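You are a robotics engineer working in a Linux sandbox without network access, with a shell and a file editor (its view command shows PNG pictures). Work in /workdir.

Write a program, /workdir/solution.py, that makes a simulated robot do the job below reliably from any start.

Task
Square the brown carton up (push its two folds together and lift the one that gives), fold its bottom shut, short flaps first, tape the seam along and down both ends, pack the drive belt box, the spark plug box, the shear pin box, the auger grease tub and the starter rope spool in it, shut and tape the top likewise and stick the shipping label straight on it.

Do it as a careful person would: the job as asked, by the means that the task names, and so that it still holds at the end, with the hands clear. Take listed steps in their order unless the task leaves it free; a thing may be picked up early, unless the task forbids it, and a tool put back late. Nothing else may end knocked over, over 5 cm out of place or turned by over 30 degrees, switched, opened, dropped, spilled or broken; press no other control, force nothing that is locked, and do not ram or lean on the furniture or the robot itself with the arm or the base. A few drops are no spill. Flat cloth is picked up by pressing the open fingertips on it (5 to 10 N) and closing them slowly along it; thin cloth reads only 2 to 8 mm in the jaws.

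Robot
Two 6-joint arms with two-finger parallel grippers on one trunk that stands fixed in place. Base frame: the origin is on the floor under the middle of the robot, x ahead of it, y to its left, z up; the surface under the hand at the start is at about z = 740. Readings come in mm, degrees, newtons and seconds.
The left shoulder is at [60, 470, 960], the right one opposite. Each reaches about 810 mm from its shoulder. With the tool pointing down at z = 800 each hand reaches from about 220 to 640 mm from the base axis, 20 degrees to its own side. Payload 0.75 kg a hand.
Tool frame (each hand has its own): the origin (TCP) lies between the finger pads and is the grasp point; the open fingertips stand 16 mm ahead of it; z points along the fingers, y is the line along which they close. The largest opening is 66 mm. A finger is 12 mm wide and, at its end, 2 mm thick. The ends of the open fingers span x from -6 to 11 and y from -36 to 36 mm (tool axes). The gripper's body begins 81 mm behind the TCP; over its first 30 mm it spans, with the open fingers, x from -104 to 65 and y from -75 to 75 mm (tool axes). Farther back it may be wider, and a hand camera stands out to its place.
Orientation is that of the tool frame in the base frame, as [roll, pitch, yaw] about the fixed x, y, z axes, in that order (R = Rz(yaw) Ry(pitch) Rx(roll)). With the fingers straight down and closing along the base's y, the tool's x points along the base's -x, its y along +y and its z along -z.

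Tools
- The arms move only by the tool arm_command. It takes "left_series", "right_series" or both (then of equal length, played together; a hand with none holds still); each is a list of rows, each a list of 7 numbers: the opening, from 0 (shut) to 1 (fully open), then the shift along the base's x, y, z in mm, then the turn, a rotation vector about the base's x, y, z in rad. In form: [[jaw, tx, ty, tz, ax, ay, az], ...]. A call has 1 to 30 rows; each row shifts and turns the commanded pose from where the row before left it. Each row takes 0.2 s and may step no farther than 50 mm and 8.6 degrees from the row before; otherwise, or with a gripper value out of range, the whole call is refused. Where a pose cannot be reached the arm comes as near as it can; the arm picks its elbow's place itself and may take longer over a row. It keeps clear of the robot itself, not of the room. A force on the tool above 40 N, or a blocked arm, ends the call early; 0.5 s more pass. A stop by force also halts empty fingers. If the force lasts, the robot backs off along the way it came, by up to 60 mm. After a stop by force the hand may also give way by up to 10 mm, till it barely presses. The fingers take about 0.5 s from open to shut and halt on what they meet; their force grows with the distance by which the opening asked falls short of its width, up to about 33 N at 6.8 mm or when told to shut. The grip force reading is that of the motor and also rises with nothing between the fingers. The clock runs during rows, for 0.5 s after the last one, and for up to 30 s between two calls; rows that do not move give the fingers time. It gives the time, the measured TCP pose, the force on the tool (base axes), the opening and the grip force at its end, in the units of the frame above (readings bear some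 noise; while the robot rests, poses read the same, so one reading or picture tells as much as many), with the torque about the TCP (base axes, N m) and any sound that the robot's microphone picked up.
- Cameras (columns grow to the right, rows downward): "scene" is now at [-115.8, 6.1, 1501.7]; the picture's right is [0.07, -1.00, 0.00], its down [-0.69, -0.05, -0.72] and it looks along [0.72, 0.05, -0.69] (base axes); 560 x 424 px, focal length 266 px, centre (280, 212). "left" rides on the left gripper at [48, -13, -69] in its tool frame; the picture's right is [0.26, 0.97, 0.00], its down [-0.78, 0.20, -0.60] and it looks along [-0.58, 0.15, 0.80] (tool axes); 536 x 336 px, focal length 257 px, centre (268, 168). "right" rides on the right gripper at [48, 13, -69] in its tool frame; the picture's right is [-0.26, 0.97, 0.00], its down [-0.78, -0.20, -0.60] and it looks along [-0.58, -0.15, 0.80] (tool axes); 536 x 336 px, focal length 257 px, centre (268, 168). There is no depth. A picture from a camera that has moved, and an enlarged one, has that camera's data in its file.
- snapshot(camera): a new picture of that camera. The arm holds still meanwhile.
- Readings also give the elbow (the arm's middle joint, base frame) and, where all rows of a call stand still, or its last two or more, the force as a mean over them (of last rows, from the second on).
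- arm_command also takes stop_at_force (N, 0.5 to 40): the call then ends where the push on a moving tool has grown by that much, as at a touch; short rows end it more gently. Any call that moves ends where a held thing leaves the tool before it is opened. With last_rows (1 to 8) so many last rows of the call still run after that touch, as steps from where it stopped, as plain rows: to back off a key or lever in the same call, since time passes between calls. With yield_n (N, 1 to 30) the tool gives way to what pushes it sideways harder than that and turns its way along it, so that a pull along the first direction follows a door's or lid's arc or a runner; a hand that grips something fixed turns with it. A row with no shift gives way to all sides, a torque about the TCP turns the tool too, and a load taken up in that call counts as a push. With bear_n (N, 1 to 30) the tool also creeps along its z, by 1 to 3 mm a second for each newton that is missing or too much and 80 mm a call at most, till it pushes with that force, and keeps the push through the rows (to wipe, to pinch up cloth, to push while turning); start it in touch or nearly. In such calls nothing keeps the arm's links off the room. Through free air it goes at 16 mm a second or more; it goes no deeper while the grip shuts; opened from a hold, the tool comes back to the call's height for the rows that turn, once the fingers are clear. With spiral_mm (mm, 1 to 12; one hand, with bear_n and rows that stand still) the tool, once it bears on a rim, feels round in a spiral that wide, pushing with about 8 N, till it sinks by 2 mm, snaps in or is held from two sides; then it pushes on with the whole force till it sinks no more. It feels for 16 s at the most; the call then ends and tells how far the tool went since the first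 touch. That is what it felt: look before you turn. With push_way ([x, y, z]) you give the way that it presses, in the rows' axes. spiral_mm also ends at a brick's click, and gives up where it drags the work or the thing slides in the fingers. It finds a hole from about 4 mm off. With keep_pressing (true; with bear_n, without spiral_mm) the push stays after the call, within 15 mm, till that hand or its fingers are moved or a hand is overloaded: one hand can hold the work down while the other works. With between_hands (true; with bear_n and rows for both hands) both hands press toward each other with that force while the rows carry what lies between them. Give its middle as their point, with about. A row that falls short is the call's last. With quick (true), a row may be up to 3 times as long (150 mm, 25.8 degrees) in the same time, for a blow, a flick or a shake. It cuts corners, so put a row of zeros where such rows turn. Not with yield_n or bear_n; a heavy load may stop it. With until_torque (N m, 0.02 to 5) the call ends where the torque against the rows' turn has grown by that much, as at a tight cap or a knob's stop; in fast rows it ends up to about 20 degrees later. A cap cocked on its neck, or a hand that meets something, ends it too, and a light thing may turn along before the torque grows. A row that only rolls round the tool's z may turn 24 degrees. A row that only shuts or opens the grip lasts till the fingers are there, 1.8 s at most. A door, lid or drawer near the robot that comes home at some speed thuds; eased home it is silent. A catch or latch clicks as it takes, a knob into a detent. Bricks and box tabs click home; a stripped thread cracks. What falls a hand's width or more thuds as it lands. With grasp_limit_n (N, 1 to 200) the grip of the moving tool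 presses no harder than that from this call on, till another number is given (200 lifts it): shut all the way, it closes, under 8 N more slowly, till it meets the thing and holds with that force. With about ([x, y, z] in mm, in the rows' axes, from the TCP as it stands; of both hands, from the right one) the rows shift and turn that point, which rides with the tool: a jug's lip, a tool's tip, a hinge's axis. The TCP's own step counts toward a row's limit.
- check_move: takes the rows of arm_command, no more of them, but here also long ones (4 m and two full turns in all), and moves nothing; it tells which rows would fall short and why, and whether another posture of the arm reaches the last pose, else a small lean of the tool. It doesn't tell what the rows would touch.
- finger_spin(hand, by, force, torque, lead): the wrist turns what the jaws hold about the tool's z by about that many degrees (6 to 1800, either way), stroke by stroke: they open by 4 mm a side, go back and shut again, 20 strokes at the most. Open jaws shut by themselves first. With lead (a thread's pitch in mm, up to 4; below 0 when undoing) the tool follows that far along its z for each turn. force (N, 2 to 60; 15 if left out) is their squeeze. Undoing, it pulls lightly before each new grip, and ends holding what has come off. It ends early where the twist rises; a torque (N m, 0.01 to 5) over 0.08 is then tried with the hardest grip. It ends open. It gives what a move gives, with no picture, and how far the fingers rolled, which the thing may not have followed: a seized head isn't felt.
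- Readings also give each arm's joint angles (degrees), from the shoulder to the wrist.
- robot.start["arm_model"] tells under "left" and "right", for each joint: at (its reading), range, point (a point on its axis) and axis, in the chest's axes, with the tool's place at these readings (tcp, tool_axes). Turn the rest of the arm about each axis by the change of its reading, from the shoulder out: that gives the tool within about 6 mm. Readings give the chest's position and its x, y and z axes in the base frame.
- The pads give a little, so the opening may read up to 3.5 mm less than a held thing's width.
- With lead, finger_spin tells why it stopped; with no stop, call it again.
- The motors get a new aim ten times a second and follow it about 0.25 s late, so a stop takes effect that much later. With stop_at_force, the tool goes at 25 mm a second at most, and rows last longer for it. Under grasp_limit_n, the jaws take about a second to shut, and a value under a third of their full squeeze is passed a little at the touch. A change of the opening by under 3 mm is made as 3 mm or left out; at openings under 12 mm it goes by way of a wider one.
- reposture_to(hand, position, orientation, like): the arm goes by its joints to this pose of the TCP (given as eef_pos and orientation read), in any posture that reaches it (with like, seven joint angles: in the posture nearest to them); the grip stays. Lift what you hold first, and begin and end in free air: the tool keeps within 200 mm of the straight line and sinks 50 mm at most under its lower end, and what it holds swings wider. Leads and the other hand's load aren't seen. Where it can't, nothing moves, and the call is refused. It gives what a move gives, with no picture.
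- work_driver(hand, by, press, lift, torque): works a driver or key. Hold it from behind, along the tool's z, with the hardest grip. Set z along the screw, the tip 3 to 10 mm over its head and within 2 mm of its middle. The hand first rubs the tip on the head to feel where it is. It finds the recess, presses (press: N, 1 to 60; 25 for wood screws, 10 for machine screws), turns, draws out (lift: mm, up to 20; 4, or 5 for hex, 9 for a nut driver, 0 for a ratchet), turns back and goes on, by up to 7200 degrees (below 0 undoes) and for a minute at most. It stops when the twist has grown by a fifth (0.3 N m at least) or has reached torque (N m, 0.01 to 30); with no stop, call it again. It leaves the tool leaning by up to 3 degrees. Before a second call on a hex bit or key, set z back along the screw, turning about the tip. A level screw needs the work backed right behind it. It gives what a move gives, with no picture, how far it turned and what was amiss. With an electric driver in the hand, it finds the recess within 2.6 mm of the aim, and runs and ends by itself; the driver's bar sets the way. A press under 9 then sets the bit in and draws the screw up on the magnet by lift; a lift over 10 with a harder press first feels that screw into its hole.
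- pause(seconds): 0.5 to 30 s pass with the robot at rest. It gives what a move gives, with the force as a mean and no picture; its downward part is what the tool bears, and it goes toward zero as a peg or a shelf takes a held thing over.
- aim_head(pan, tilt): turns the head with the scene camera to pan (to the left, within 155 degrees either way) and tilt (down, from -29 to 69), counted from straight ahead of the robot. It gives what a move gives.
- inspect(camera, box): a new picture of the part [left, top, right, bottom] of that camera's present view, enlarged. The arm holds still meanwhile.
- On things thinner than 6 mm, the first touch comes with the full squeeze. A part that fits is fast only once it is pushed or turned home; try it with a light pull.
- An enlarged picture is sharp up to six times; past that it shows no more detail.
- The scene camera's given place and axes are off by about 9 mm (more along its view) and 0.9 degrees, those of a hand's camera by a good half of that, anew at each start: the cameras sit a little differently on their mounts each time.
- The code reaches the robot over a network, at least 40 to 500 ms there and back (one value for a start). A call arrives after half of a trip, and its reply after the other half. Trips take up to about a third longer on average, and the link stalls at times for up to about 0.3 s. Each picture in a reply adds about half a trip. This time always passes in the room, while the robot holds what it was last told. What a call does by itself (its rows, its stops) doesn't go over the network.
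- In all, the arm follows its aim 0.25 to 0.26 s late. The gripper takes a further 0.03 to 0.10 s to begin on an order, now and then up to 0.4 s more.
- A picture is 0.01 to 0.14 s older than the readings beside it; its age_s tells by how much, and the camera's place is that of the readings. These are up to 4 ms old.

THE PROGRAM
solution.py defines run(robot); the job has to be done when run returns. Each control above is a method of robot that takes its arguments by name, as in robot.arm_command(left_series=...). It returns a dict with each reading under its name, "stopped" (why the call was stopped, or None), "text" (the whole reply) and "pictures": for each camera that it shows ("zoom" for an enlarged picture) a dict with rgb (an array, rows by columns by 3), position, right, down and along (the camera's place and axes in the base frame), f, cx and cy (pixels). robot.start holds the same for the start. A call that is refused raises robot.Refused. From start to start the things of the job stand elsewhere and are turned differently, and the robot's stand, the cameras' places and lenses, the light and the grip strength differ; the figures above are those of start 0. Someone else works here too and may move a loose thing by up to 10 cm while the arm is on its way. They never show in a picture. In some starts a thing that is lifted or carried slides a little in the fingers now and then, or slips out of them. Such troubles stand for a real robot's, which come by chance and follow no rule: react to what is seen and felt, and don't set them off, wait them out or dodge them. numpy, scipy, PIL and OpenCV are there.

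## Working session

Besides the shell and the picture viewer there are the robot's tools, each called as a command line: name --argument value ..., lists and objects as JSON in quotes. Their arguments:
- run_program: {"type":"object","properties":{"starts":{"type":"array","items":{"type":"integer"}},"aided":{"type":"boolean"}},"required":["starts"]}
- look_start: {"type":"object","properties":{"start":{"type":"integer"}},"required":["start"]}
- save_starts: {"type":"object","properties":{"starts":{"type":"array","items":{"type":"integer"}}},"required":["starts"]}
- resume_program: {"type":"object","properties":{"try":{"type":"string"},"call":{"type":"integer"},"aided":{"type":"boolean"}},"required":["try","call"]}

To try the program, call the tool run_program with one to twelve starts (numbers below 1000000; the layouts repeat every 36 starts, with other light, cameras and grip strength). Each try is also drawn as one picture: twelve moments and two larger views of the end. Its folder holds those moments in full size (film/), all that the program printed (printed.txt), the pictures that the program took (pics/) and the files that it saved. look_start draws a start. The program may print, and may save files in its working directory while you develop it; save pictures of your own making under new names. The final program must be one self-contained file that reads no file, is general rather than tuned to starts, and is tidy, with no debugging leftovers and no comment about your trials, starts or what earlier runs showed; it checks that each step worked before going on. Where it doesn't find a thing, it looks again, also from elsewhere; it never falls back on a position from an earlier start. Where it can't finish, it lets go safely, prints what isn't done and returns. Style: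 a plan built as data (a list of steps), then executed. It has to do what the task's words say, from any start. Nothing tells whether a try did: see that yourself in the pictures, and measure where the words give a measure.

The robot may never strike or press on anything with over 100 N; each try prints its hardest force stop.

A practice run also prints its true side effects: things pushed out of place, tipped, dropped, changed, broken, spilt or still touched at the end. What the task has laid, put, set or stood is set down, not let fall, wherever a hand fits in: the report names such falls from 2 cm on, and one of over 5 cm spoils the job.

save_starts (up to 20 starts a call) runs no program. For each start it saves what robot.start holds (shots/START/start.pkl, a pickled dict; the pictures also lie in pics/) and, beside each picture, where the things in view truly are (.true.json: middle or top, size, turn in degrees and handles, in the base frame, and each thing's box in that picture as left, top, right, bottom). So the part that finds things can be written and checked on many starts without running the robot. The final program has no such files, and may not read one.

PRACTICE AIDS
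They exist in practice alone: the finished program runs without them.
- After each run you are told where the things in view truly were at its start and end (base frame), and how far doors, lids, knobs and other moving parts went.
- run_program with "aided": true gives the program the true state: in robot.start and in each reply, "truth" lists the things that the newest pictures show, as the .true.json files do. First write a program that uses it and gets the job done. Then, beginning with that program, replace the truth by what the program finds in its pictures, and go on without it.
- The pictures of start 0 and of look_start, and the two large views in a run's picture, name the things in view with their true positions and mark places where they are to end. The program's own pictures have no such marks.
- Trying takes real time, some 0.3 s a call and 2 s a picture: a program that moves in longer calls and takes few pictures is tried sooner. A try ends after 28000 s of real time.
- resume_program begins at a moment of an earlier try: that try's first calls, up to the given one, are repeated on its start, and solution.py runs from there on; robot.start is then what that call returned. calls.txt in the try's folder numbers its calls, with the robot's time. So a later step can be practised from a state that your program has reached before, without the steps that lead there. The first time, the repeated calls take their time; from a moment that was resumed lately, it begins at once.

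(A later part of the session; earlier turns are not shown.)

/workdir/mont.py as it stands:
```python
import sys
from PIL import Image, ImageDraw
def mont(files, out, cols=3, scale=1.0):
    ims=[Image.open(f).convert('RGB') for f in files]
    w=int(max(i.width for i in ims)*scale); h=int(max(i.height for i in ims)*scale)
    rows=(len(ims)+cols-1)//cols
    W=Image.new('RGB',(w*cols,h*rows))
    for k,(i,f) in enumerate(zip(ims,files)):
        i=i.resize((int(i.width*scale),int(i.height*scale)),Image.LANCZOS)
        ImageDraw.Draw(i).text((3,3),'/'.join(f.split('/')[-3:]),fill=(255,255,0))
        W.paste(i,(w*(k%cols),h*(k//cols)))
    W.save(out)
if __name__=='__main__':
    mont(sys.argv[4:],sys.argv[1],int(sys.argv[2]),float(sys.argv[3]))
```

run_program --starts '[0]'

```text
start 0: the program ran to its end; ended at 36 s after 26 calls; force stops 0; side effects: none; picture: runs/005_start0/film.png
truly, at the start (base frame, mm): brown carton middle [420.0, 70.0, 742.0], turned -90.0 degrees; drive belt box middle [434.0, 257.0, 753.0], turned -105.0 degrees; brown carton inside top [375.0, 70.0, 818.0], turned -90.0 degrees; spark plug box middle [329.0, 259.0, 752.0], turned 2.0 degrees; shear pin box middle [340.0, 403.0, 754.0], turned -39.0 degrees; auger grease tub middle [611.0, 201.0, 758.0], turned -91.0 degrees; starter rope spool middle [482.0, 389.0, 755.0], turned 95.0 degrees; shipping label middle [565.0, -275.0, 815.0], turned -90.0 degrees; brown carton back bottom flap middle [331.0, -80.0, 751.0], turned to 0.0 degrees (shut 90.0, open 0.0); brown carton back wall middle [420.0, -80.0, 751.0], turned to 178.0 degrees (shut 90.0, open 0.0); brown carton front bottom flap middle [331.0, 70.0, 742.0], turned to 0.0 degrees (shut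 90.0, open 0.0); brown carton left bottom flap middle [335.0, 105.0, 748.0], turned to 0.0 degrees (shut 90.0, open 0.0); brown carton left wall middle [420.0, 105.0, 748.0], turned to 2.0 degrees (shut 90.0, open 0.0); brown carton back top flap middle [509.0, -80.0, 751.0], turned to 0.0 degrees (shut 90.0, open 0.0); brown carton front top flap middle [509.0, 70.0, 742.0], turned to 0.0 degrees (shut 90.0, open 0.0); brown carton left top flap middle [505.0, 105.0, 748.0], turned to 0.0 degrees (shut 90.0, open 0.0)
truly, at the end (base frame, mm): brown carton middle [420.0, 70.0, 742.0], turned -90.0 degrees; drive belt box middle [434.0, 257.0, 753.0], turned -105.0 degrees; brown carton inside top [375.0, 70.0, 818.0], turned -90.0 degrees; spark plug box middle [329.0, 259.0, 752.0], turned 2.0 degrees; shear pin box middle [340.0, 403.0, 754.0], turned -39.0 degrees; auger grease tub middle [611.0, 201.0, 758.0], turned -91.0 degrees; starter rope spool middle [482.0, 389.0, 755.0], turned 95.0 degrees; shipping label middle [565.0, -275.0, 815.0], turned -90.0 degrees; brown carton right bottom flap middle [335.0, -115.0, 744.0], turned to -0.0 degrees (shut 90.0, open 0.0); brown carton back bottom flap middle [331.0, -80.0, 751.0], turned to 0.0 degrees (shut 90.0, open 0.0); brown carton right wall middle [420.0, -115.0, 744.0], turned to 2.0 degrees (shut 90.0, open 0.0); brown carton back wall middle [420.0, -80.0, 751.0], turned to 178.0 degrees (shut 90.0, open 0.0); red tape gun middle [424.0, -416.0, 769.0], turned 10.0 degrees; brown carton back top flap middle [509.0, -80.0, 751.0], turned to 0.0 degrees (shut 90.0, open 0.0); brown carton front bottom flap middle [331.0, 70.0, 742.0], turned to 0.0 degrees (shut 90.0, open 0.0); brown carton left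 bottom flap middle [335.0, 105.0, 748.0], turned to 0.0 degrees (shut 90.0, open 0.0)
truly, parts that move: brown carton back bottom flap turns from 90 (shut) to 0 (open) degrees: 0 at the start, 0 to 0 on the way, 0 at the end; brown carton back wall turns from 90 (shut) to 0 (open) degrees: 178 at the start, 178 to 178 on the way, 178 at the end; brown carton front bottom flap turns from 90 (shut) to 0 (open) degrees: 0 at the start, 0 to 0 on the way, 0 at the end; brown carton left bottom flap turns from 90 (shut) to 0 (open) degrees: 0 at the start, 0 to 0 on the way, 0 at the end; brown carton left wall turns from 90 (shut) to 0 (open) degrees: 2 at the start, 2 to 2 on the way, 2 at the end; brown carton back top flap turns from 90 (shut) to 0 (open) degrees: 0 at the start, 0 to 0 on the way, 0 at the end; brown carton front top flap turns from 90 (shut) to 0 (open) degrees: 0 at the start, 0 to 0 on the way, 0 at the end; brown carton left top flap turns from 90 (shut) to 0 (open) degrees: 0 at the start, 0 to 0 on the way, 0 at the end
```

```bash
cd /workdir; d=$(ls -d runs/* | tail -1); ls $d; python3 mont.py v/a.png 3 1.2 $(ls $d/pics/*zoom.png)
```

```text
calls.txt
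film
film.png
log.txt
pics
printed.txt
solution.py
```

View /workdir/v/a.png

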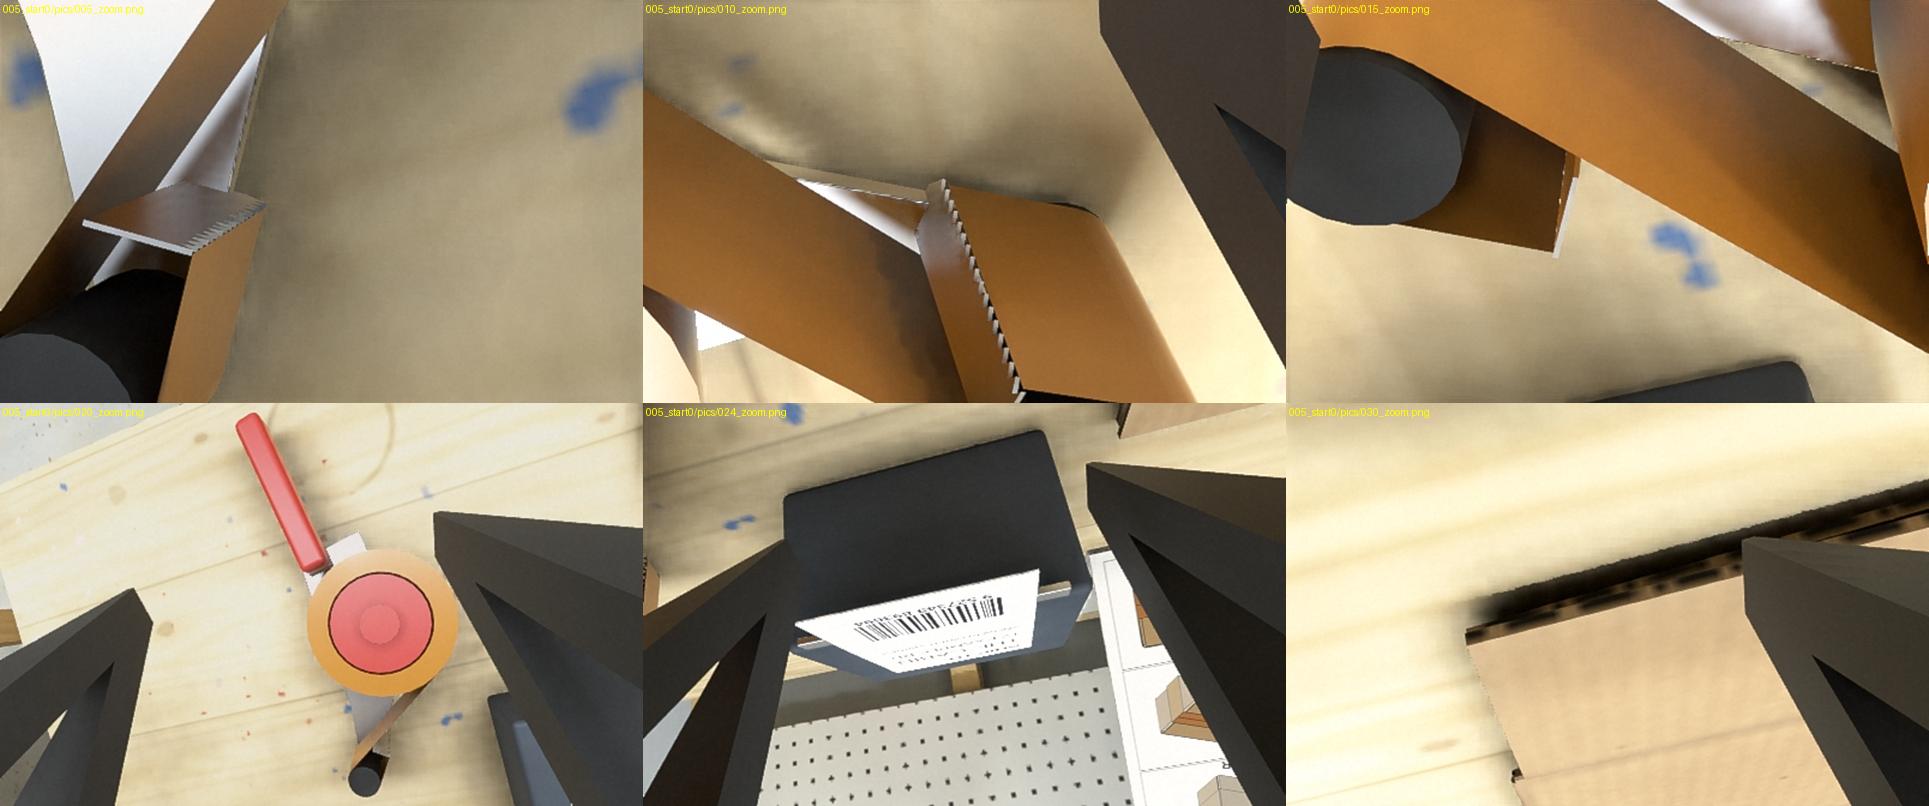

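```bash
cd /workdir; pip list 2>/dev/null | head -30; cat > src/kin.py <<'EOF'
import numpy as np
from scipy.spatial.transform import Rotation

# ---------------------------------------------------------------- geometry

X, Y, Z = np.eye(3)
HANDS = ('left', 'right')
TABLE = 740.0
TIP = 16.0


def vec(*v):
    return np.array(v, float)


def unit(v):
    v = np.asarray(v, float)
    return v / np.linalg.norm(v)


def turn(axis, degrees):
    return Rotation.from_rotvec(unit(axis) * np.radians(degrees)).as_matrix()


def rotvec(R):
    return Rotation.from_matrix(R).as_rotvec()


def from_rotvec(v):
    return Rotation.from_rotvec(v).as_matrix()


def heading(degrees):
    return vec(np.cos(np.radians(degrees)), np.sin(np.radians(degrees)), 0)


def azimuth(v):
    return float(np.degrees(np.arctan2(v[1], v[0])))


def wrap(a, period=360.0):
    return (a + period / 2) % period - period / 2


def axes(z, y):
    """Tool orientation with the fingers along z, closing (as nearly as can be) along y."""
    z = unit(z)
    y = unit(np.asarray(y, float) - z * (np.asarray(y, float) @ z))
    return np.column_stack([np.cross(y, z), y, z])


class Pose:
    """A rigid placement: position p (mm) and orientation R."""

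    def __init__(self, p, R=np.eye(3)):
        self.p, self.R = np.array(p, float), np.array(R, float)

    def __matmul__(self, other):
        if isinstance(other, Pose):
            return Pose(self.p + self.R @ other.p, self.R @ other.R)
        return self.p + np.asarray(other, float) @ self.R.T

    def inv(self):
        return Pose(-self.R.T @ self.p, self.R.T)

    def shifted(self, d):
        return Pose(self.p + d, self.R)

    def turned(self, axis, degrees, about):
        Q = turn(axis, degrees)
        return Pose(about + Q @ (self.p - about), Q @ self.R)

    def toward(self, other, t):
        return Pose(self.p + t * (other.p - self.p), from_rotvec(t * rotvec(other.R @ self.R.T)) @ self.R)

    def gap(self, other):
        return np.linalg.norm(other.p - self.p), np.degrees(np.linalg.norm(rotvec(other.R @ self.R.T)))


def tip_pose(point, R):
    """Tool pose that puts the middle of the fingertips at a point."""
    return Pose(np.asarray(point, float) - TIP * R[:, 2], R)


# ---------------------------------------------------------------- arm kinematics

SHOULDER = {'left': vec(59.8, 470, 960.1), 'right': vec(59.8, -470, 960.1)}
MIRROR = {'left': vec(-1, 1, 1, -1, 1, -1), 'right': np.ones(6)}
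UPPER, UPPER_LEAN, FORE, HAND = 305.85, 11.227, 300.0, 199.7
JOINT_LOW = vec(-175, -104, 2, -175, -105, -175)
JOINT_HIGH = vec(175, 70, 178, 175, 126, 175)
WRIST_TO_TOOL = np.array([[0, 0, 1.0], [0, 1, 0], [-1, 0, 0]])


def about_axis(i, degrees):
    c, s = np.cos(np.radians(degrees)), np.sin(np.radians(degrees))
    j, k = (i + 1) % 3, (i + 2) % 3
    R = np.eye(3)
    R[j, j], R[j, k], R[k, j], R[k, k] = c, -s, s, c
    return R


def forward(hand, joints):
    """Tool pose, elbow and wrist for six joint angles."""
    q = np.asarray(joints, float) * MIRROR[hand]
    waist = about_axis(2, q[0])
    elbow = SHOULDER[hand] + waist @ about_axis(1, q[1] + UPPER_LEAN) @ Z * UPPER
    fore = waist @ about_axis(1, q[1] + q[2] - 90)
    wrist = elbow + fore[:, 0] * FORE
    R = fore @ about_axis(0, q[3]) @ about_axis(1, q[4]) @ about_axis(0, q[5]) @ WRIST_TO_TOOL
    return Pose(wrist + HAND * R[:, 2], R), elbow, wrist


def postures(hand, pose):
    """The elbow-up joint solutions (wrist as it is, wrist flipped), limits not applied."""
    w = pose.p - HAND * pose.R[:, 2] - SHOULDER[hand]
    d = np.linalg.norm(w)
    if not 60 < d < UPPER + FORE:
        return []
    q0 = azimuth(w)
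    rise = np.degrees(np.arcsin(w[2] / d))
    q1 = 90 - rise - np.degrees(np.arccos((UPPER ** 2 + d * d - FORE ** 2) / (2 * UPPER * d))) - UPPER_LEAN
    q2 = 180 - np.degrees(np.arccos((UPPER ** 2 + FORE ** 2 - d * d) / (2 * UPPER * FORE))) + UPPER_LEAN
    M = (about_axis(2, q0) @ about_axis(1, q1 + q2 - 90)).T @ pose.R @ WRIST_TO_TOOL.T
    q4 = np.degrees(np.arccos(np.clip(M[0, 0], -1, 1)))
    q3 = np.degrees(np.arctan2(M[1, 0], -M[2, 0]))
    q5 = np.degrees(np.arctan2(M[0, 1], M[0, 2]))
    return [vec(q0, q1, q2, q3, q4, q5) * MIRROR[hand],
            vec(q0, q1, q2, wrap(q3 + 180), -q4, wrap(q5 + 180)) * MIRROR[hand]]


def slack(q):
    """Degrees left to the nearest joint limit, or to the outstretched elbow."""
    return float(min((q - JOINT_LOW).min(), (JOINT_HIGH - q).min(), q[2] - UPPER_LEAN - 8))


def follow(hand, q, poses):
    """Joint angles along a dense list of poses, continuing from q; None where a pose is out of reach."""
    out = []
    for pose in poses:
        options = [q + wrap(s - q) for s in postures(hand, pose)]
        if not options:
            return None
        q = min(options, key=lambda s: np.abs(s - q).sum())
        out.append(q)
    return np.array(out)
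EOF
python3 - <<'EOF'
import sys; sys.path.insert(0,'src')
from kin import *
import pickle
np.set_printoptions(precision=1,suppress=True)
for s in range(0,36,7):
    d=pickle.load(open(f'shots/{s}/start.pkl','rb'))
    for h in HANDS:
        q=np.delete(d['arm_model'][h]['at'],2)
        P,e,w=forward(h,q)
        M=Pose(d[h+'_eef_pos'],Rotation.from_euler('xyz',d[h+'_orientation'],degrees=True).as_matrix())
        print(h,P.p-M.p,round(P.gap(M)[1],2),e-d[h+'_elbow'],postures(h,M)[0]-q)
print(forward('right',[17.9, 29.3, 94.0, -1.6, 56.5, 108.6])[0].p, forward('right',[7.0, 39.6, 68.9, 4.3, 97.2, 6.8])[0].p)
EOF
```

```text
left [-0.4  0.4  0.2] 0.08 [-0.5 -0.5  0.4] [ 0.   0.1 -0.1  0.  -0.   0.1]
right [-0.3  0.4  0.2] 0.14 [0.5 0.4 0.1] [-0.  -0.1  0.3 -0.  -0.2  0.1]
left [-0.4  0.1  0.2] 0.05 [-0.7  0.6  0.5] [-0.   0.  -0.  -0.  -0.1 -0. ]
right [-0.3  0.1  0.3] 0.09 [-0.2 -0.  -0. ] [-0.   0.   0.  -0.  -0.   0.1]
left [-0.7  0.1  0.1] 0.1 [-0.4  0.3  0.3] [ 0.   0.1 -0.1 -0.1 -0.   0. ]
right [-0.2  0.3  0.2] 0.1 [ 0.1 -0.6  0.4] [-0.  -0.1  0.1 -0.1 -0.1  0. ]
left [-0.1 -0.1  0.3] 0.05 [-0.6 -0.4  0. ] [-0.  0.  0. -0. -0. -0.]
right [-0.2  0.   0.3] 0.1 [-0.3  0.3  0.2] [-0.  -0.   0.1 -0.  -0.1  0. ]
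left [-0.3  0.2  0. ] 0.1 [-0.2  0.3 -0.2] [ 0.   0.  -0.  -0.1 -0.1  0.1]
right [-0.4 -0.   0.2] 0.06 [0.1 0.3 0.1] [-0.   0.  -0.  -0.1 -0.  -0. ]
left [-0.3  0.1 -0. ] 0.05 [-0.5  0.3  0.1] [-0.  0. -0.  0. -0. -0.]
right [-0.   0.3  0.2] 0.1 [-0.6  0.6 -0.5] [-0.  -0.1  0.1 -0.  -0.2  0. ]
[ 489.7 -336.   828.2] [ 489.9 -402.2  878.7]
```

```bash
cd /workdir; sed -i 's/vec(59.8, 470, 960.1)/vec(60, 470, 960)/; s/vec(59.8, -470, 960.1)/vec(60, -470, 960)/' src/kin.py
cat > src/xbody.py <<'EOF'

import pickle, time
np.set_printoptions(precision=1, suppress=True, linewidth=200)
def log(*a):
    with open('log.txt', 'a') as f: print(*a, file=f)
def proj(p, X):
    d = np.array(X, float) - p['position']
    z = d @ p['along']
    return p['cx'] + p['f'] * (d @ p['right']) / z, p['cy'] + p['f'] * (d @ p['down']) / z
def short(name):
    return ''.join(w[0] for w in name.split()[2:]).upper()
class B:
    def __init__(s, robot, cmd=None, jaw=None):
        s.r = robot; s.last = robot.start; s.n = 0
        s.cmd = {h: s.pose(h) for h in HANDS} if cmd is None else cmd
        s.jaw = jaw or {h: (1.0 if s.last[h + '_width'] > 60 else 0.0) for h in HANDS}
        s.T = {}; s.hist = []
        s.note('start')
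    def pose(s, h):
        return Pose(s.last[h + '_eef_pos'], Rotation.from_euler('xyz', s.last[h + '_orientation'], degrees=True).as_matrix())
    def q(s, h):
        return np.delete(s.last[h + '_joint angles'], 2)
    def call(s, name, **kw):
        s.last = {**s.last, 'stopped': None, 'pictures': {}, **getattr(s.r, name)(**kw)}; s.n += 1
        return s.last
    def note(s, tag, hs=()):
        for t in s.last.get('truth', []): s.T[t['name']] = t
        s.hist.append(dict(n=s.n, tag=tag, cmd={h: (s.cmd[h].p, s.cmd[h].R) for h in HANDS}, jaw=dict(s.jaw), r={k: v for k, v in s.last.items() if k != 'pictures'}))
        pickle.dump(s.hist, open('hist.pkl', 'wb'))
        o = f"#{s.n} t={s.last['clock']} {tag}"
        for h in hs:
            m = s.pose(h); c = s.cmd[h]
            o += f" | {h[0]} p{m.p} e{m.p - c.p} {c.gap(m)[1]:.1f}d F{np.array(s.last[h + '_contact_force'])} w{s.last[h + '_width']}"
        if s.last.get('stopped'): o += ' STOP ' + str(s.last['stopped'])
        tr = s.last.get('truth', [])
        o += ' || ' + ' '.join(f"{short(t['name'])}={t['now']:.0f}" for t in sorted(tr, key=lambda t: t['name']) if 'now' in t)
        for t in tr:
            if t['name'] in ('brown carton', 'red tape gun'): o += f" {t['name'].split()[-1]}{[int(v) for v in t['centre']]}y{t['yaw']:.0f}t{t['tilt']}"
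        for l in s.last['text'].split('\n'):
            if 'sound' in l.lower() or 'heard' in l.lower(): o += ' ' + l
        log(o)
    def go(s, tag='', step=30, dstep=8, jl=None, jr=None, rest=0, **kw):
        paths = {h: kw.pop(h) for h in HANDS if h in kw}
        paths = {h: (p if isinstance(p, list) else [p]) for h, p in paths.items()}
        if jl is not None: s.jaw['left'] = jl; paths.setdefault('left', [s.cmd['left']])
        if jr is not None: s.jaw['right'] = jr; paths.setdefault('right', [s.cmd['right']])
        m = max(len(p) for p in paths.values())
        for h in paths: paths[h] = paths[h] + [paths[h][-1]] * (m - len(paths[h]))
        rows = {h: [] for h in paths}; cur = {h: s.cmd[h] for h in paths}; dense = {h: [] for h in paths}
        for i in range(m):
            n = max(max(1, int(np.ceil(max(cur[h].gap(paths[h][i])[0] / step, cur[h].gap(paths[h][i])[1] / dstep) - 1e-6))) for h in paths)
            for h in paths:
                a, b = cur[h], paths[h][i]
                rows[h] += [[float(v) for v in (s.jaw[h], *((b.p - a.p) / n), *(rotvec(b.R @ a.R.T) / n))]] * n
                dense[h] += [a.toward(b, (k + 1) / n) for k in range(n)]
                cur[h] = b
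        for h in paths:
            rows[h] += [[float(s.jaw[h])] + [0.0] * 6] * rest
            dense[h] += [cur[h]] * rest
            Q = follow(h, s.q(h), dense[h])
            if Q is None: log('   !! unreachable', h, tag)
            elif min(slack(q) for q in Q) < 0 or np.abs(np.diff(np.vstack([s.q(h), Q]), axis=0)).max() > 30: log('   !! joints', h, tag, min(slack(q) for q in Q), np.abs(np.diff(np.vstack([s.q(h), Q]), axis=0)).max(), Q[-1])
        N = len(rows[h])
        for i in range(0, N, 30):
            s.call('arm_command', **{h + '_series': rows[h][i:i + 30] for h in paths}, **kw)
            for h in paths: s.cmd[h] = dense[h][min(i + 29, N - 1)]
            if s.last['stopped']:
                for h in paths: s.cmd[h] = s.pose(h)
                break
        s.note(tag, paths)
        return s.last['stopped']
    def fix(s, h, goal, n=2, tag='fix'):
        for i in range(n):
            m = s.pose(h); c = s.cmd[h]
            s.go(tag, **{h: Pose(c.p + goal.p - m.p, goal.R @ m.R.T @ c.R)})
    def jump(s, h, pose, like=None, tag='jump'):
        kw = {} if like is None else {'like': [float(v) for v in np.insert(like, 2, 0)]}
        s.call('reposture_to', hand=h, position=[float(v) for v in pose.p], orientation=[float(v) for v in Rotation.from_matrix(pose.R).as_euler('xyz', degrees=True)], **kw)
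        s.cmd[h] = pose if not s.last['stopped'] else s.pose(h)
        s.note(tag, [h])
    def wait(s, t, tag='wait'):
        s.call('pause', seconds=t); s.note(tag)
    def zoom(s, X, w, cam='scene'):
        if cam == 'scene':
            if not hasattr(s, 'sc'): s.sc = s.r.start['pictures'].get('scene') or s.call('snapshot', camera=cam)['pictures'][cam]
            p = s.sc
        else: p = s.call('snapshot', camera=cam)['pictures'][cam]
        u, v = proj(p, X); H, W = p['rgb'].shape[:2]
        u = np.clip(u, w, W - w); v = np.clip(v, w * H / W, H - w * H / W)
        s.call('inspect', camera=cam, box=[int(u - w), int(v - w * H / W), int(u + w), int(v + w * H / W)])
        s.note('zoom')
    def snap(s, cam):
        s.call('snapshot', camera=cam); s.note('snap ' + cam)
EOF
cat > src/e1.py <<'EOF'
def run(robot):
    b = B(robot)
    cx, cy = 404, -7
    RL = axes([0, -1, -1.2], [0, 1, 0]); RR = axes([0, 1, -1.2], [0, 1, 0])
    hinge = vec(cx, cy - 110, 742)
    b.go('above', left=tip_pose([cx, cy + 125, 800], RL), right=tip_pose([cx, cy - 280, 800], RR), jl=0, jr=0)
    b.go('down', left=tip_pose([cx, cy + 125, 760], RL), right=tip_pose([cx, cy - 280, 760], RR))
    b.go('touchL', left=tip_pose([cx, cy + 125, 720], RL), step=4, stop_at_force=4)
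    b.go('still', left=b.cmd['left'])
    b.go('touchR', right=tip_pose([cx, cy - 280, 720], RR), step=4, stop_at_force=4)
    b.go('still', right=b.cmd['right'])
    b.zoom([cx, cy - 70, 780], 85)
    b.go('in', left=b.cmd['left'].shifted(vec(0, -18, 0)), right=b.cmd['right'].shifted(vec(0, 25, 0)), step=6)
    b.go('in', right=b.cmd['right'].shifted(vec(0, 10, 0)), step=5)
    b.zoom([cx, cy - 70, 780], 85)
    arc = lambda a: tip_pose(hinge + 138 * vec(0, -np.cos(np.radians(a)), np.sin(np.radians(a))), RR)
    for a in (10, 20, 40, 60, 80, 90):
        b.go(f'arc{a}', right=[arc(a - 5), arc(a)], step=10)
    b.zoom([cx, cy - 70, 780], 85)
    for a in (80, 70, 60, 50):
        b.go(f'arc{a}', right=[arc(a + 5), arc(a)], step=10)
    b.zoom([cx, cy - 70, 780], 85)
    b.wait(10)
    b.go('arc', right=[arc(a) for a in range(55, 111, 5)], step=10)
    b.zoom([cx, cy - 70, 780], 85)
    b.go('arc', right=[arc(a) for a in range(105, 49, -5)], step=10)
    b.wait(10)
    b.zoom([cx, cy - 70, 780], 85)
EOF
cat > show.sh <<'EOF'
#!/bin/bash
# show.sh [cols] [scale] [glob]
d=$(ls -d runs/* | tail -1); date; echo $d; cat $d/log.txt | cut -c1-${W:-260}; tail -5 $d/printed.txt | cut -c1-300
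python3 mont.py v/a.png ${1:-3} ${2:-1} $(ls $d/pics/${3:-*zoom}.png)
EOF
chmod +x show.sh; cat src/kin.py src/xbody.py src/e1.py > solution.py
```

```text
(no output)
```

run_program --starts '[21]' --aided true

```text
start 21: the program ran to its end; ended at 65 s after 28 calls; force stops 0; side effects: none; picture: runs/006_start21/film.png
truly, at the start (base frame, mm): brown carton middle [404.0, -7.0, 742.0], turned -90.0 degrees; drive belt box middle [486.0, 378.0, 753.0], turned -20.0 degrees; brown carton inside top [359.0, -7.0, 818.0], turned -90.0 degrees; spark plug box middle [555.0, 232.0, 752.0], turned 143.0 degrees; shear pin box middle [352.0, 229.0, 754.0], turned -177.0 degrees; auger grease tub middle [466.0, 240.0, 758.0], turned -174.0 degrees; starter rope spool middle [222.0, 149.0, 755.0], turned 144.0 degrees; shipping label middle [565.0, -312.0, 815.0], turned -91.0 degrees; brown carton back wall middle [404.0, -156.0, 751.0], turned to 178.0 degrees (shut 90.0, open 0.0); brown carton back bottom flap middle [315.0, -157.0, 751.0], turned to 0.0 degrees (shut 90.0, open 0.0); brown carton back top flap middle [493.0, -156.0, 751.0], turned to 0.0 degrees (shut 90.0, open 0.0); brown carton left wall middle [404.0, 29.0, 748.0], turned to 2.0 degrees (shut 90.0, open 0.0); brown carton front bottom flap middle [315.0, -7.0, 742.0], turned to 0.0 degrees (shut 90.0, open 0.0); brown carton front top flap middle [493.0, -6.0, 742.0], turned to 0.0 degrees (shut 90.0, open 0.0); brown carton left bottom flap middle [319.0, 28.0, 748.0], turned to 0.0 degrees (shut 90.0, open 0.0); brown carton left top flap middle [489.0, 29.0, 748.0], turned to 0.0 degrees (shut 90.0, open 0.0)
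truly, at the end (base frame, mm): brown carton middle [424.0, 6.0, 742.0], turned -83.0 degrees; drive belt box middle [486.0, 378.0, 753.0], turned -20.0 degrees; brown carton inside top [380.0, 1.0, 819.0], turned -83.0 degrees; spark plug box middle [555.0, 232.0, 752.0], turned 143.0 degrees; shear pin box middle [352.0, 229.0, 754.0], turned -177.0 degrees; auger grease tub middle [466.0, 240.0, 758.0], turned -174.0 degrees; starter rope spool middle [222.0, 149.0, 755.0], turned 144.0 degrees; shipping label middle [565.0, -312.0, 815.0], turned -91.0 degrees; brown carton left wall middle [420.0, 41.0, 748.0], turned to 2.0 degrees (shut 90.0, open 0.0); brown carton left bottom flap middle [335.0, 31.0, 748.0], turned to 0.1 degrees (shut 90.0, open 0.0); brown carton right bottom flap middle [361.0, -188.0, 744.0], turned to 0.0 degrees (shut 90.0, open 0.0); brown carton left top flap middle [504.0, 50.0, 748.0], turned to 0.1 degrees (shut 90.0, open 0.0); brown carton back bottom flap middle [353.0, -153.0, 751.0], turned to 0.4 degrees (shut 90.0, open 0.0); brown carton back wall middle [441.0, -143.0, 751.0], turned to 178.0 degrees (shut 90.0, open 0.0); brown carton front bottom flap middle [336.0, -5.0, 742.0], turned to 0.0 degrees (shut 90.0, open 0.0); brown carton front top flap middle [512.0, 16.0, 742.0], turned to -0.1 degrees (shut 90.0, open 0.0)
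truly, parts that move: brown carton back wall turns from 90 (shut) to 0 (open) degrees: 178 at the start, 178 to 178 on the way, 178 at the end; brown carton back bottom flap turns from 90 (shut) to 0 (open) degrees: 0 at the start, 0 to 0.4 on the way, 0.4 at the end; brown carton back top flap turns from 90 (shut) to 0 (open) degrees: 0 at the start, 0 to 0.4 on the way, 0.4 at the end; brown carton left wall turns from 90 (shut) to 0 (open) degrees: 2 at the start, 2 to 2.1 on the way, 2 at the end; brown carton front bottom flap turns from 90 (shut) to 0 (open) degrees: 0 at the start, 0 to 0 on the way, 0 at the end; brown carton front top flap turns from 90 (shut) to 0 (open) degrees: 0 at the start, -0.1 to 0 on the way, -0.1 at the end; brown carton left bottom flap turns from 90 (shut) to 0 (open) degrees: 0 at the start, 0 to 0.1 on the way, 0.1 at the end; brown carton left top flap turns from 90 (shut) to 0 (open) degrees: 0 at the start, 0 to 0.1 on the way, 0.1 at the end
```

```bash
cd /workdir; ./show.sh
```

```text
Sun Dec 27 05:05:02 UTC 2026
runs/006_start21
#0 t=0.0 start || BBF=0 BTF=0 BW=178 FBF=0 FTF=0 LBF=0 LTF=0 LW=2 carton[404, -7, 742]y-90t0
#1 t=2.7 above | l p[402.5 130.1 816.4] e[-1.5  1.9  4.1] 0.2d F[-1.6  0.6  2.1] w0.0 | r p[ 406.4 -296.3  824.8] e[ 2.4  0.9 12.5] 1.3d F[0.9 0.1 2.2] w0.0 || BBF=0 BTF=0 BW=178 FBF=0 FTF=0 LBF=0 LTF=0 LW=2 carton[404, -7, 742]y-90t0
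#2 t=3.8 down | l p[401.6 130.1 778.6] e[-2.4  1.9  6.3] 0.5d F[-1.2  0.7  1.4] w0.0 | r p[ 404.  -296.   782.5] e[ 0.   1.2 10.2] 1.3d F[ 1.5 -0.3  1.8] w0.0 || BBF=0 BTF=0 BW=178 FBF=0 FTF=0 LBF=0 LTF=0 LW=2 carton[404, -7, 742]y-90t0
#3 t=5.7 touchL | l p[401.5 130.8 762. ] e[0. 0. 0.] 0.0d F[0.7 0.  4.3] w0.0 STOP stopped in row 6 (left hand): the force on the tool changed by as much as was asked; the commanded pose now lies on the row's line, as far along as the tool got || BBF=0 BTF=0 B
#4 t=6.6 still | l p[401.5 130.8 762. ] e[0. 0. 0.] 0.1d F[-0.6 -0.8  1.7] w0.0 || BBF=0 BTF=0 BW=178 FBF=0 FTF=0 LBF=0 LTF=0 LW=2 carton[404, -7, 742]y-90t0
#5 t=8.7 touchR | r p[ 401.  -296.9  760.9] e[0. 0. 0.] 0.0d F[-0.7 -0.3 -2.2] w0.0 STOP stopped in row 7 (right hand): the force on the tool changed by as much as was asked; the commanded pose now lies on the row's line, as far along as the tool got || BBF=0 
#6 t=9.7 still | r p[ 401.  -296.8  761. ] e[0.  0.1 0.1] 0.0d F[ 0.6  0.3 -2.1] w0.0 || BBF=0 BTF=0 BW=178 FBF=0 FTF=0 LBF=0 LTF=0 LW=2 carton[404, -7, 742]y-90t0
#7 t=9.7 zoom || BBF=0 BTF=0 BW=178 FBF=0 FTF=0 LBF=0 LTF=0 LW=2 carton[404, -7, 742]y-90t0
#8 t=11.7 in | l p[402.1 113.9 765.5] e[0.6 1.1 3.5] 0.5d F[-4.7  3.1  3.2] w0.0 | r p[ 398.8 -274.2  762.6] e[-2.2 -2.3  1.7] 0.4d F[-1.3 -0.2 -0.7] w0.0 || BBF=0 BTF=0 BW=178 FBF=0 FTF=0 LBF=0 LTF=0 LW=2 carton[404, -7, 742]y-90t0
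#9 t=12.8 in | r p[ 401.5 -269.4  762.6] e[ 0.5 -7.5  1.7] 0.5d F[-2.8 -5.8  0.4] w0.0 || BBF=0 BTF=0 BW=178 FBF=0 FTF=0 LBF=0 LTF=0 LW=2 carton[404, -3, 742]y-90t0
#10 t=12.8 zoom || BBF=0 BTF=0 BW=178 FBF=0 FTF=0 LBF=0 LTF=0 LW=2 carton[405, -2, 742]y-90t0
#11 t=14.5 arc10 | r p[ 401.1 -267.3  771.2] e[-2.9 -4.2 -7.1] 1.1d F[-1.8 -1.3  0.2] w0.0 || BBF=0 BTF=0 BW=178 FBF=0 FTF=0 LBF=0 LTF=0 LW=2 carton[405, -1, 744]y-90t1
#12 t=16.0 arc20 | r p[ 404.4 -265.8  793.3] e[ 0.4 -8.9 -8.2] 1.5d F[-1.1 -6.8 -4.1] w0.0 || BBF=0 BTF=0 BW=178 FBF=0 FTF=0 LBF=0 LTF=0 LW=2 carton[406, -1, 751]y-89t5
#13 t=17.9 arc40 | r p[ 415.4 -257.5  835. ] e[ 11.4 -24.5  -8. ] 2.9d F[ -0.3 -23.8   0. ] w0.0 || BBF=0 BTF=0 BW=178 FBF=0 FTF=0 LBF=0 LTF=0 LW=2 carton[411, 4, 763]y-88t11
#14 t=19.9 arc60 | r p[ 436.  -246.3  867.2] e[ 32.  -50.1  -6.6] 6.3d F[  1.9 -29.    1.4] w0.0 || BBF=0 BTF=0 BW=178 FBF=0 FTF=0 LBF=0 LTF=0 LW=2 carton[420, 10, 773]y-85t17
#15 t=21.1 arc80 | r p[ 443.1 -243.8  872.8] e[0. 0. 0.] 0.0d F[ 1.3 -0.4  0.8] w0.0 STOP stopped in row 3 (right hand): the arm was blocked; the commanded pose is now the measured one || BBF=0 BTF=0 BW=178 FBF=0 FTF=0 LBF=0 LTF=0 LW=2 carton[423, 11, 774]y-83
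#16 t=24.6 arc90 | r p[ 399.6 -132.   892.8] e[-4.4 -4.8  0.5] 0.5d F[-3.7 -3.   0.4] w0.0 || BBF=0 BTF=0 BW=178 FBF=0 FTF=-0 LBF=0 LTF=0 LW=2 carton[424, 6, 742]y-83t0
#17 t=24.6 zoom || BBF=0 BTF=0 BW=178 FBF=0 FTF=-0 LBF=0 LTF=0 LW=2 carton[424, 6, 742]y-83t0
#18 t=26.5 arc80 | r p[ 402.5 -151.4  883.7] e[-1.5 -0.2 -6.5] 0.8d F[3.4 3.3 0.4] w0.0 || BBF=0 BTF=0 BW=178 FBF=0 FTF=-0 LBF=0 LTF=0 LW=2 carton[424, 6, 742]y-83t0
#19 t=28.0 arc70 | r p[ 402.7 -175.5  873.3] e[ -1.3  -1.1 -10.7] 1.4d F[ 5.2  2.6 -2.4] w0.0 || BBF=0 BTF=0 BW=178 FBF=0 FTF=-0 LBF=0 LTF=0 LW=2 carton[424, 6, 742]y-83t0
#20 t=29.6 arc60 | r p[ 402.3 -197.1  864. ] e[-1.7 -0.9 -9.8] 1.3d F[ 5.3  1.7 -1.8] w0.0 || BBF=0 BTF=0 BW=178 FBF=0 FTF=-0 LBF=0 LTF=0 LW=2 carton[424, 6, 742]y-83t0
#21 t=31.1 arc50 | r p[ 401.8 -218.2  855.1] e[-2.2 -2.3 -4.9] 0.8d F[ 3.4  2.5 -1.6] w0.0 || BBF=0 BTF=0 BW=178 FBF=0 FTF=-0 LBF=0 LTF=0 LW=2 carton[424, 6, 742]y-83t0
#22 t=31.1 zoom || BBF=0 BTF=0 BW=178 FBF=0 FTF=-0 LBF=0 LTF=0 LW=2 carton[424, 6, 742]y-83t0
#23 t=42.2 wait || BBF=0 BTF=0 BW=178 FBF=0 FTF=-0 LBF=0 LTF=0 LW=2 carton[424, 6, 742]y-83t0
#24 t=47.7 arc | r p[399.1 -85.3 882.8] e[-4.9 -5.3 -1.2] 0.5d F[-3.7 -3.4 -0.1] w0.0 || BBF=0 BTF=0 BW=178 FBF=0 FTF=-0 LBF=0 LTF=0 LW=2 carton[424, 6, 742]y-83t0
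#25 t=47.7 zoom || BBF=0 BTF=0 BW=178 FBF=0 FTF=-0 LBF=0 LTF=0 LW=2 carton[424, 6, 742]y-83t0
#26 t=53.6 arc | r p[ 401.1 -216.9  855.8] e[-2.9 -1.  -4.2] 0.7d F[ 3.1  2.1 -1.3] w0.0 || BBF=0 BTF=0 BW=178 FBF=0 FTF=-0 LBF=0 LTF=0 LW=2 carton[424, 6, 742]y-83t0
#27 t=64.4 wait || BBF=0 BTF=0 BW=178 FBF=0 FTF=-0 LBF=0 LTF=0 LW=2 carton[424, 6, 742]y-83t0
#28 t=64.4 zoom || BBF=0 BTF=0 BW=178 FBF=0 FTF=-0 LBF=0 LTF=0 LW=2 carton[424, 6, 742]y-83t0
```

View /workdir/v/a.png

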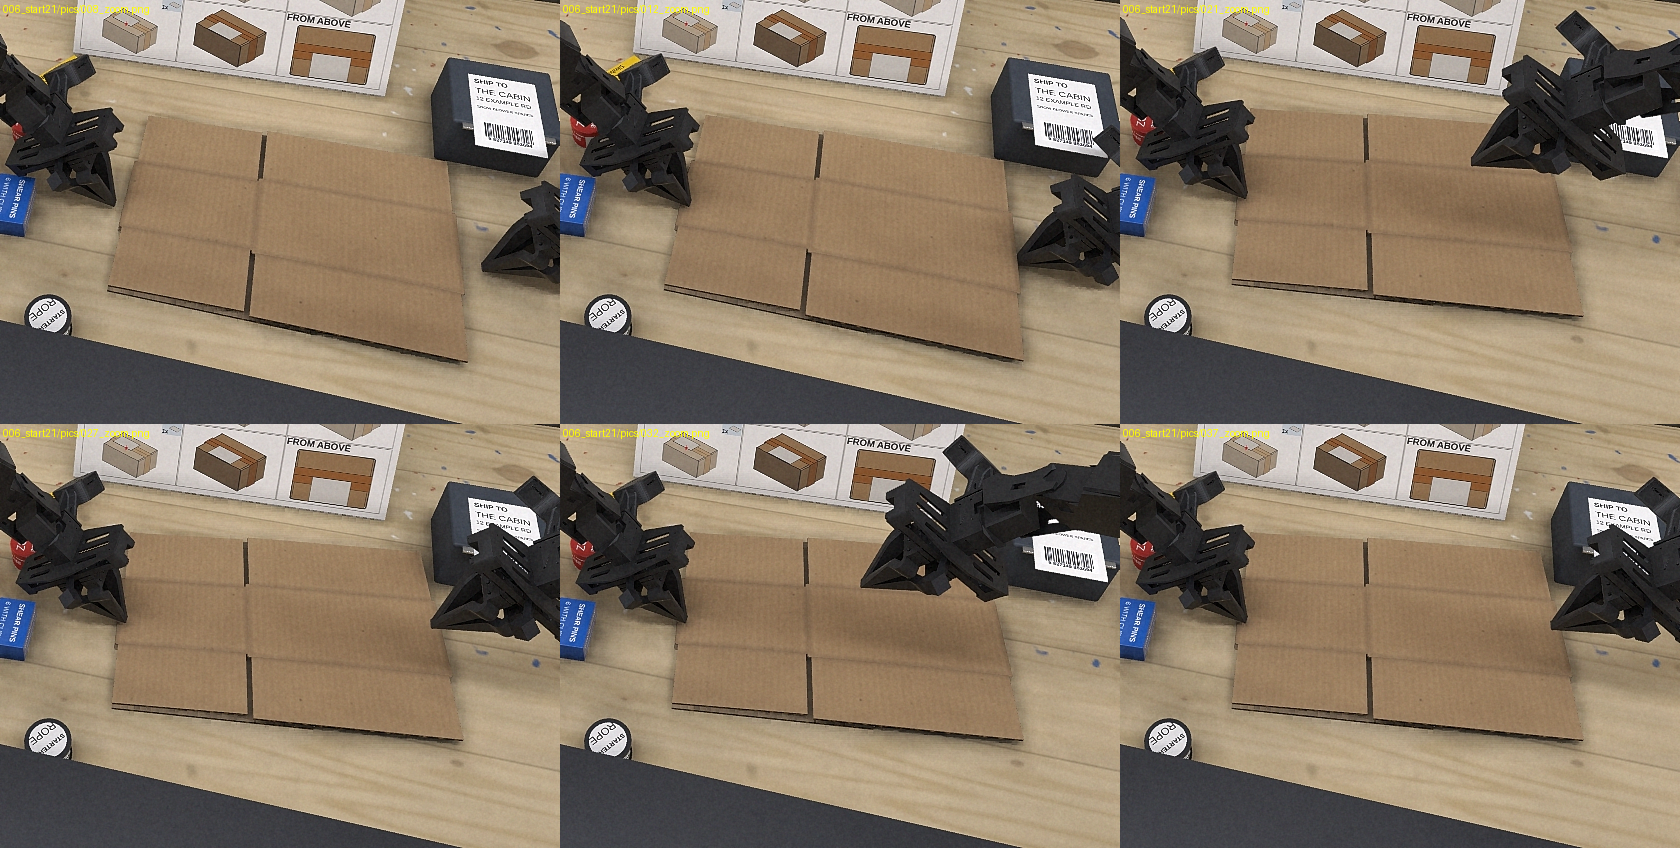

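```bash
cd /workdir; python3 - <<'EOF'
s=open('src/xbody.py').read()
s=s.replace("""o += ' || ' + ' '.join(f"{short(t['name'])}={t['now']:.0f}" for t in sorted(tr, key=lambda t: t['name']) if 'now' in t)""","""o += ' || ' + ' '.join(f"{short(t['name'])}={t['now']:.1f}" for t in sorted(tr, key=lambda t: t['name']) if 'now' in t and abs(t['now']) > 1 and short(t['name']) != 'BW')""")
s=s.replace("o += ' STOP ' + str(s.last['stopped'])","o += ' STOP ' + str(s.last['stopped'])[11:75]")
open('src/xbody.py','w').write(s)
EOF
cat > src/e1.py <<'EOF'
def run(robot):
    b = B(robot)
    cx, cy = 404, -7
    b.go('look', right=Pose([280, cy - 260, 900], axes([0, 0, -1], [0, 1, 0])), left=Pose([280, cy + 110, 900], axes([0, 0, -1], [0, 1, 0])))
    b.go('look', right=Pose([262, cy - 265, 785], axes([0.5, 0, -1], [0, 1, 0])), left=Pose([262, cy + 110, 790], axes([0.5, 0, -1], [0, 1, 0])))
    b.zoom([cx - 60, cy - 260, 748], 45, 'right')
    b.zoom([cx - 60, cy + 110, 745], 45, 'left')
    b.go('look', right=Pose([280, cy - 260, 900], axes([0, 0, -1], [0, 1, 0])), left=Pose([280, cy + 110, 900], axes([0, 0, -1], [0, 1, 0])))
    for k, (tilt, dz) in enumerate([(0.0, 0), (0.8, 6), (0.4, 3)]):
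        c = b.T['brown carton']; cx, cy = c['centre'][:2]; u = heading(c['yaw'] + 180); n = np.cross(u, Z)
        P = lambda s, z: vec(cx, cy, z) + s * u
        RL = axes(-u * 0.8 - Z, u); RR = axes(u * tilt - Z, u)
        b.go('above', left=tip_pose(P(122, 800), RL), right=tip_pose(P(-275, 800), RR), jl=0, jr=0)
        b.go('down', left=tip_pose(P(122, 745), RL), right=tip_pose(P(-275, 742 + dz), RR), step=10)
        b.go('in', left=b.cmd['left'].shifted(-u * 12), right=b.cmd['right'].shifted(u * 14), step=6)
        for i in range(4):
            b.go('in', left=b.cmd['left'].shifted(-u * 6), right=b.cmd['right'].shifted(u * 6), step=6)
        b.zoom(P(-250, 748), 45)
        b.go('lift', right=b.cmd['right'].shifted(Z * 20), step=5)
        b.go('lower', right=b.cmd['right'].shifted(-Z * 20), step=5)
        b.go('out', left=b.cmd['left'].shifted(u * 36), right=b.cmd['right'].shifted(-u * 38), step=10)
EOF
cat src/kin.py src/xbody.py src/e1.py > solution.py
```

```text
(no output)
```

run_program --starts '[21]' --aided true

```text
start 21: the program ran to its end; ended at 49 s after 40 calls; force stops 3, the hardest at 43 N; side effects: spares is still touched; spares right is still touched; spares back is still touched; picture: runs/007_start21/film.png
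truly, at the start (base frame, mm): brown carton middle [404.0, -7.0, 742.0], turned -90.0 degrees; drive belt box middle [486.0, 378.0, 753.0], turned -20.0 degrees; brown carton inside top [359.0, -7.0, 818.0], turned -90.0 degrees; spark plug box middle [555.0, 232.0, 752.0], turned 143.0 degrees; shear pin box middle [352.0, 229.0, 754.0], turned -177.0 degrees; auger grease tub middle [466.0, 240.0, 758.0], turned -174.0 degrees; starter rope spool middle [222.0, 149.0, 755.0], turned 144.0 degrees; shipping label middle [565.0, -312.0, 815.0], turned -91.0 degrees; brown carton back wall middle [404.0, -156.0, 751.0], turned to 178.0 degrees (shut 90.0, open 0.0); brown carton back bottom flap middle [315.0, -157.0, 751.0], turned to 0.0 degrees (shut 90.0, open 0.0); brown carton back top flap middle [493.0, -156.0, 751.0], turned to 0.0 degrees (shut 90.0, open 0.0); brown carton left wall middle [404.0, 29.0, 748.0], turned to 2.0 degrees (shut 90.0, open 0.0); brown carton front bottom flap middle [315.0, -7.0, 742.0], turned to 0.0 degrees (shut 90.0, open 0.0); brown carton front top flap middle [493.0, -6.0, 742.0], turned to 0.0 degrees (shut 90.0, open 0.0); brown carton left bottom flap middle [319.0, 28.0, 748.0], turned to 0.0 degrees (shut 90.0, open 0.0); brown carton left top flap middle [489.0, 29.0, 748.0], turned to 0.0 degrees (shut 90.0, open 0.0)
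truly, at the end (base frame, mm): brown carton middle [402.0, 39.0, 748.0], turned -98.0 degrees; drive belt box middle [486.0, 378.0, 753.0], turned -20.0 degrees; brown carton inside top [359.0, 45.0, 825.0], turned -98.0 degrees; spark plug box middle [555.0, 232.0, 752.0], turned 143.0 degrees; shear pin box middle [354.0, 227.0, 754.0], turned -177.0 degrees; auger grease tub middle [470.0, 238.0, 758.0], turned -176.0 degrees; starter rope spool middle [222.0, 149.0, 755.0], turned 144.0 degrees; shipping label middle [565.0, -312.0, 815.0], turned -91.0 degrees; brown carton left wall middle [408.0, 74.0, 755.0], turned to 2.0 degrees (shut 90.0, open 0.0); brown carton right wall middle [375.0, -144.0, 749.0], turned to 2.0 degrees (shut 90.0, open 0.0); brown carton right top flap middle [459.0, -156.0, 749.0], turned to 0.4 degrees (shut 90.0, open 0.0); brown carton left bottom flap middle [324.0, 86.0, 755.0], turned to 0.0 degrees (shut 90.0, open 0.0); brown carton back wall middle [381.0, -109.0, 756.0], turned to 178.0 degrees (shut 90.0, open 0.0); brown carton left top flap middle [492.0, 62.0, 754.0], turned to -0.1 degrees (shut 90.0, open 0.0); brown carton right bottom flap middle [291.0, -131.0, 750.0], turned to 0.1 degrees (shut 90.0, open 0.0); brown carton back top flap middle [468.0, -122.0, 755.0], turned to -0.0 degrees (shut 90.0, open 0.0)
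truly, parts that move: brown carton back wall turns from 90 (shut) to 0 (open) degrees: 178 at the start, 178 to 178 on the way, 178 at the end; brown carton back bottom flap turns from 90 (shut) to 0 (open) degrees: 0 at the start, 0 to 0 on the way, 0 at the end; brown carton back top flap turns from 90 (shut) to 0 (open) degrees: 0 at the start, 0 to 0 on the way, -0 at the end; brown carton left wall turns from 90 (shut) to 0 (open) degrees: 2 at the start, 2 to 2 on the way, 2 at the end; brown carton front bottom flap turns from 90 (shut) to 0 (open) degrees: 0 at the start, 0 to 0.1 on the way, 0.1 at the end; brown carton front top flap turns from 90 (shut) to 0 (open) degrees: 0 at the start, 0 to 0 on the way, 0 at the end; brown carton left bottom flap turns from 90 (shut) to 0 (open) degrees: 0 at the start, 0 to 0 on the way, 0 at the end; brown carton left top flap turns from 90 (shut) to 0 (open) degrees: 0 at the start, -0.1 to 0 on the way, -0.1 at the end
```

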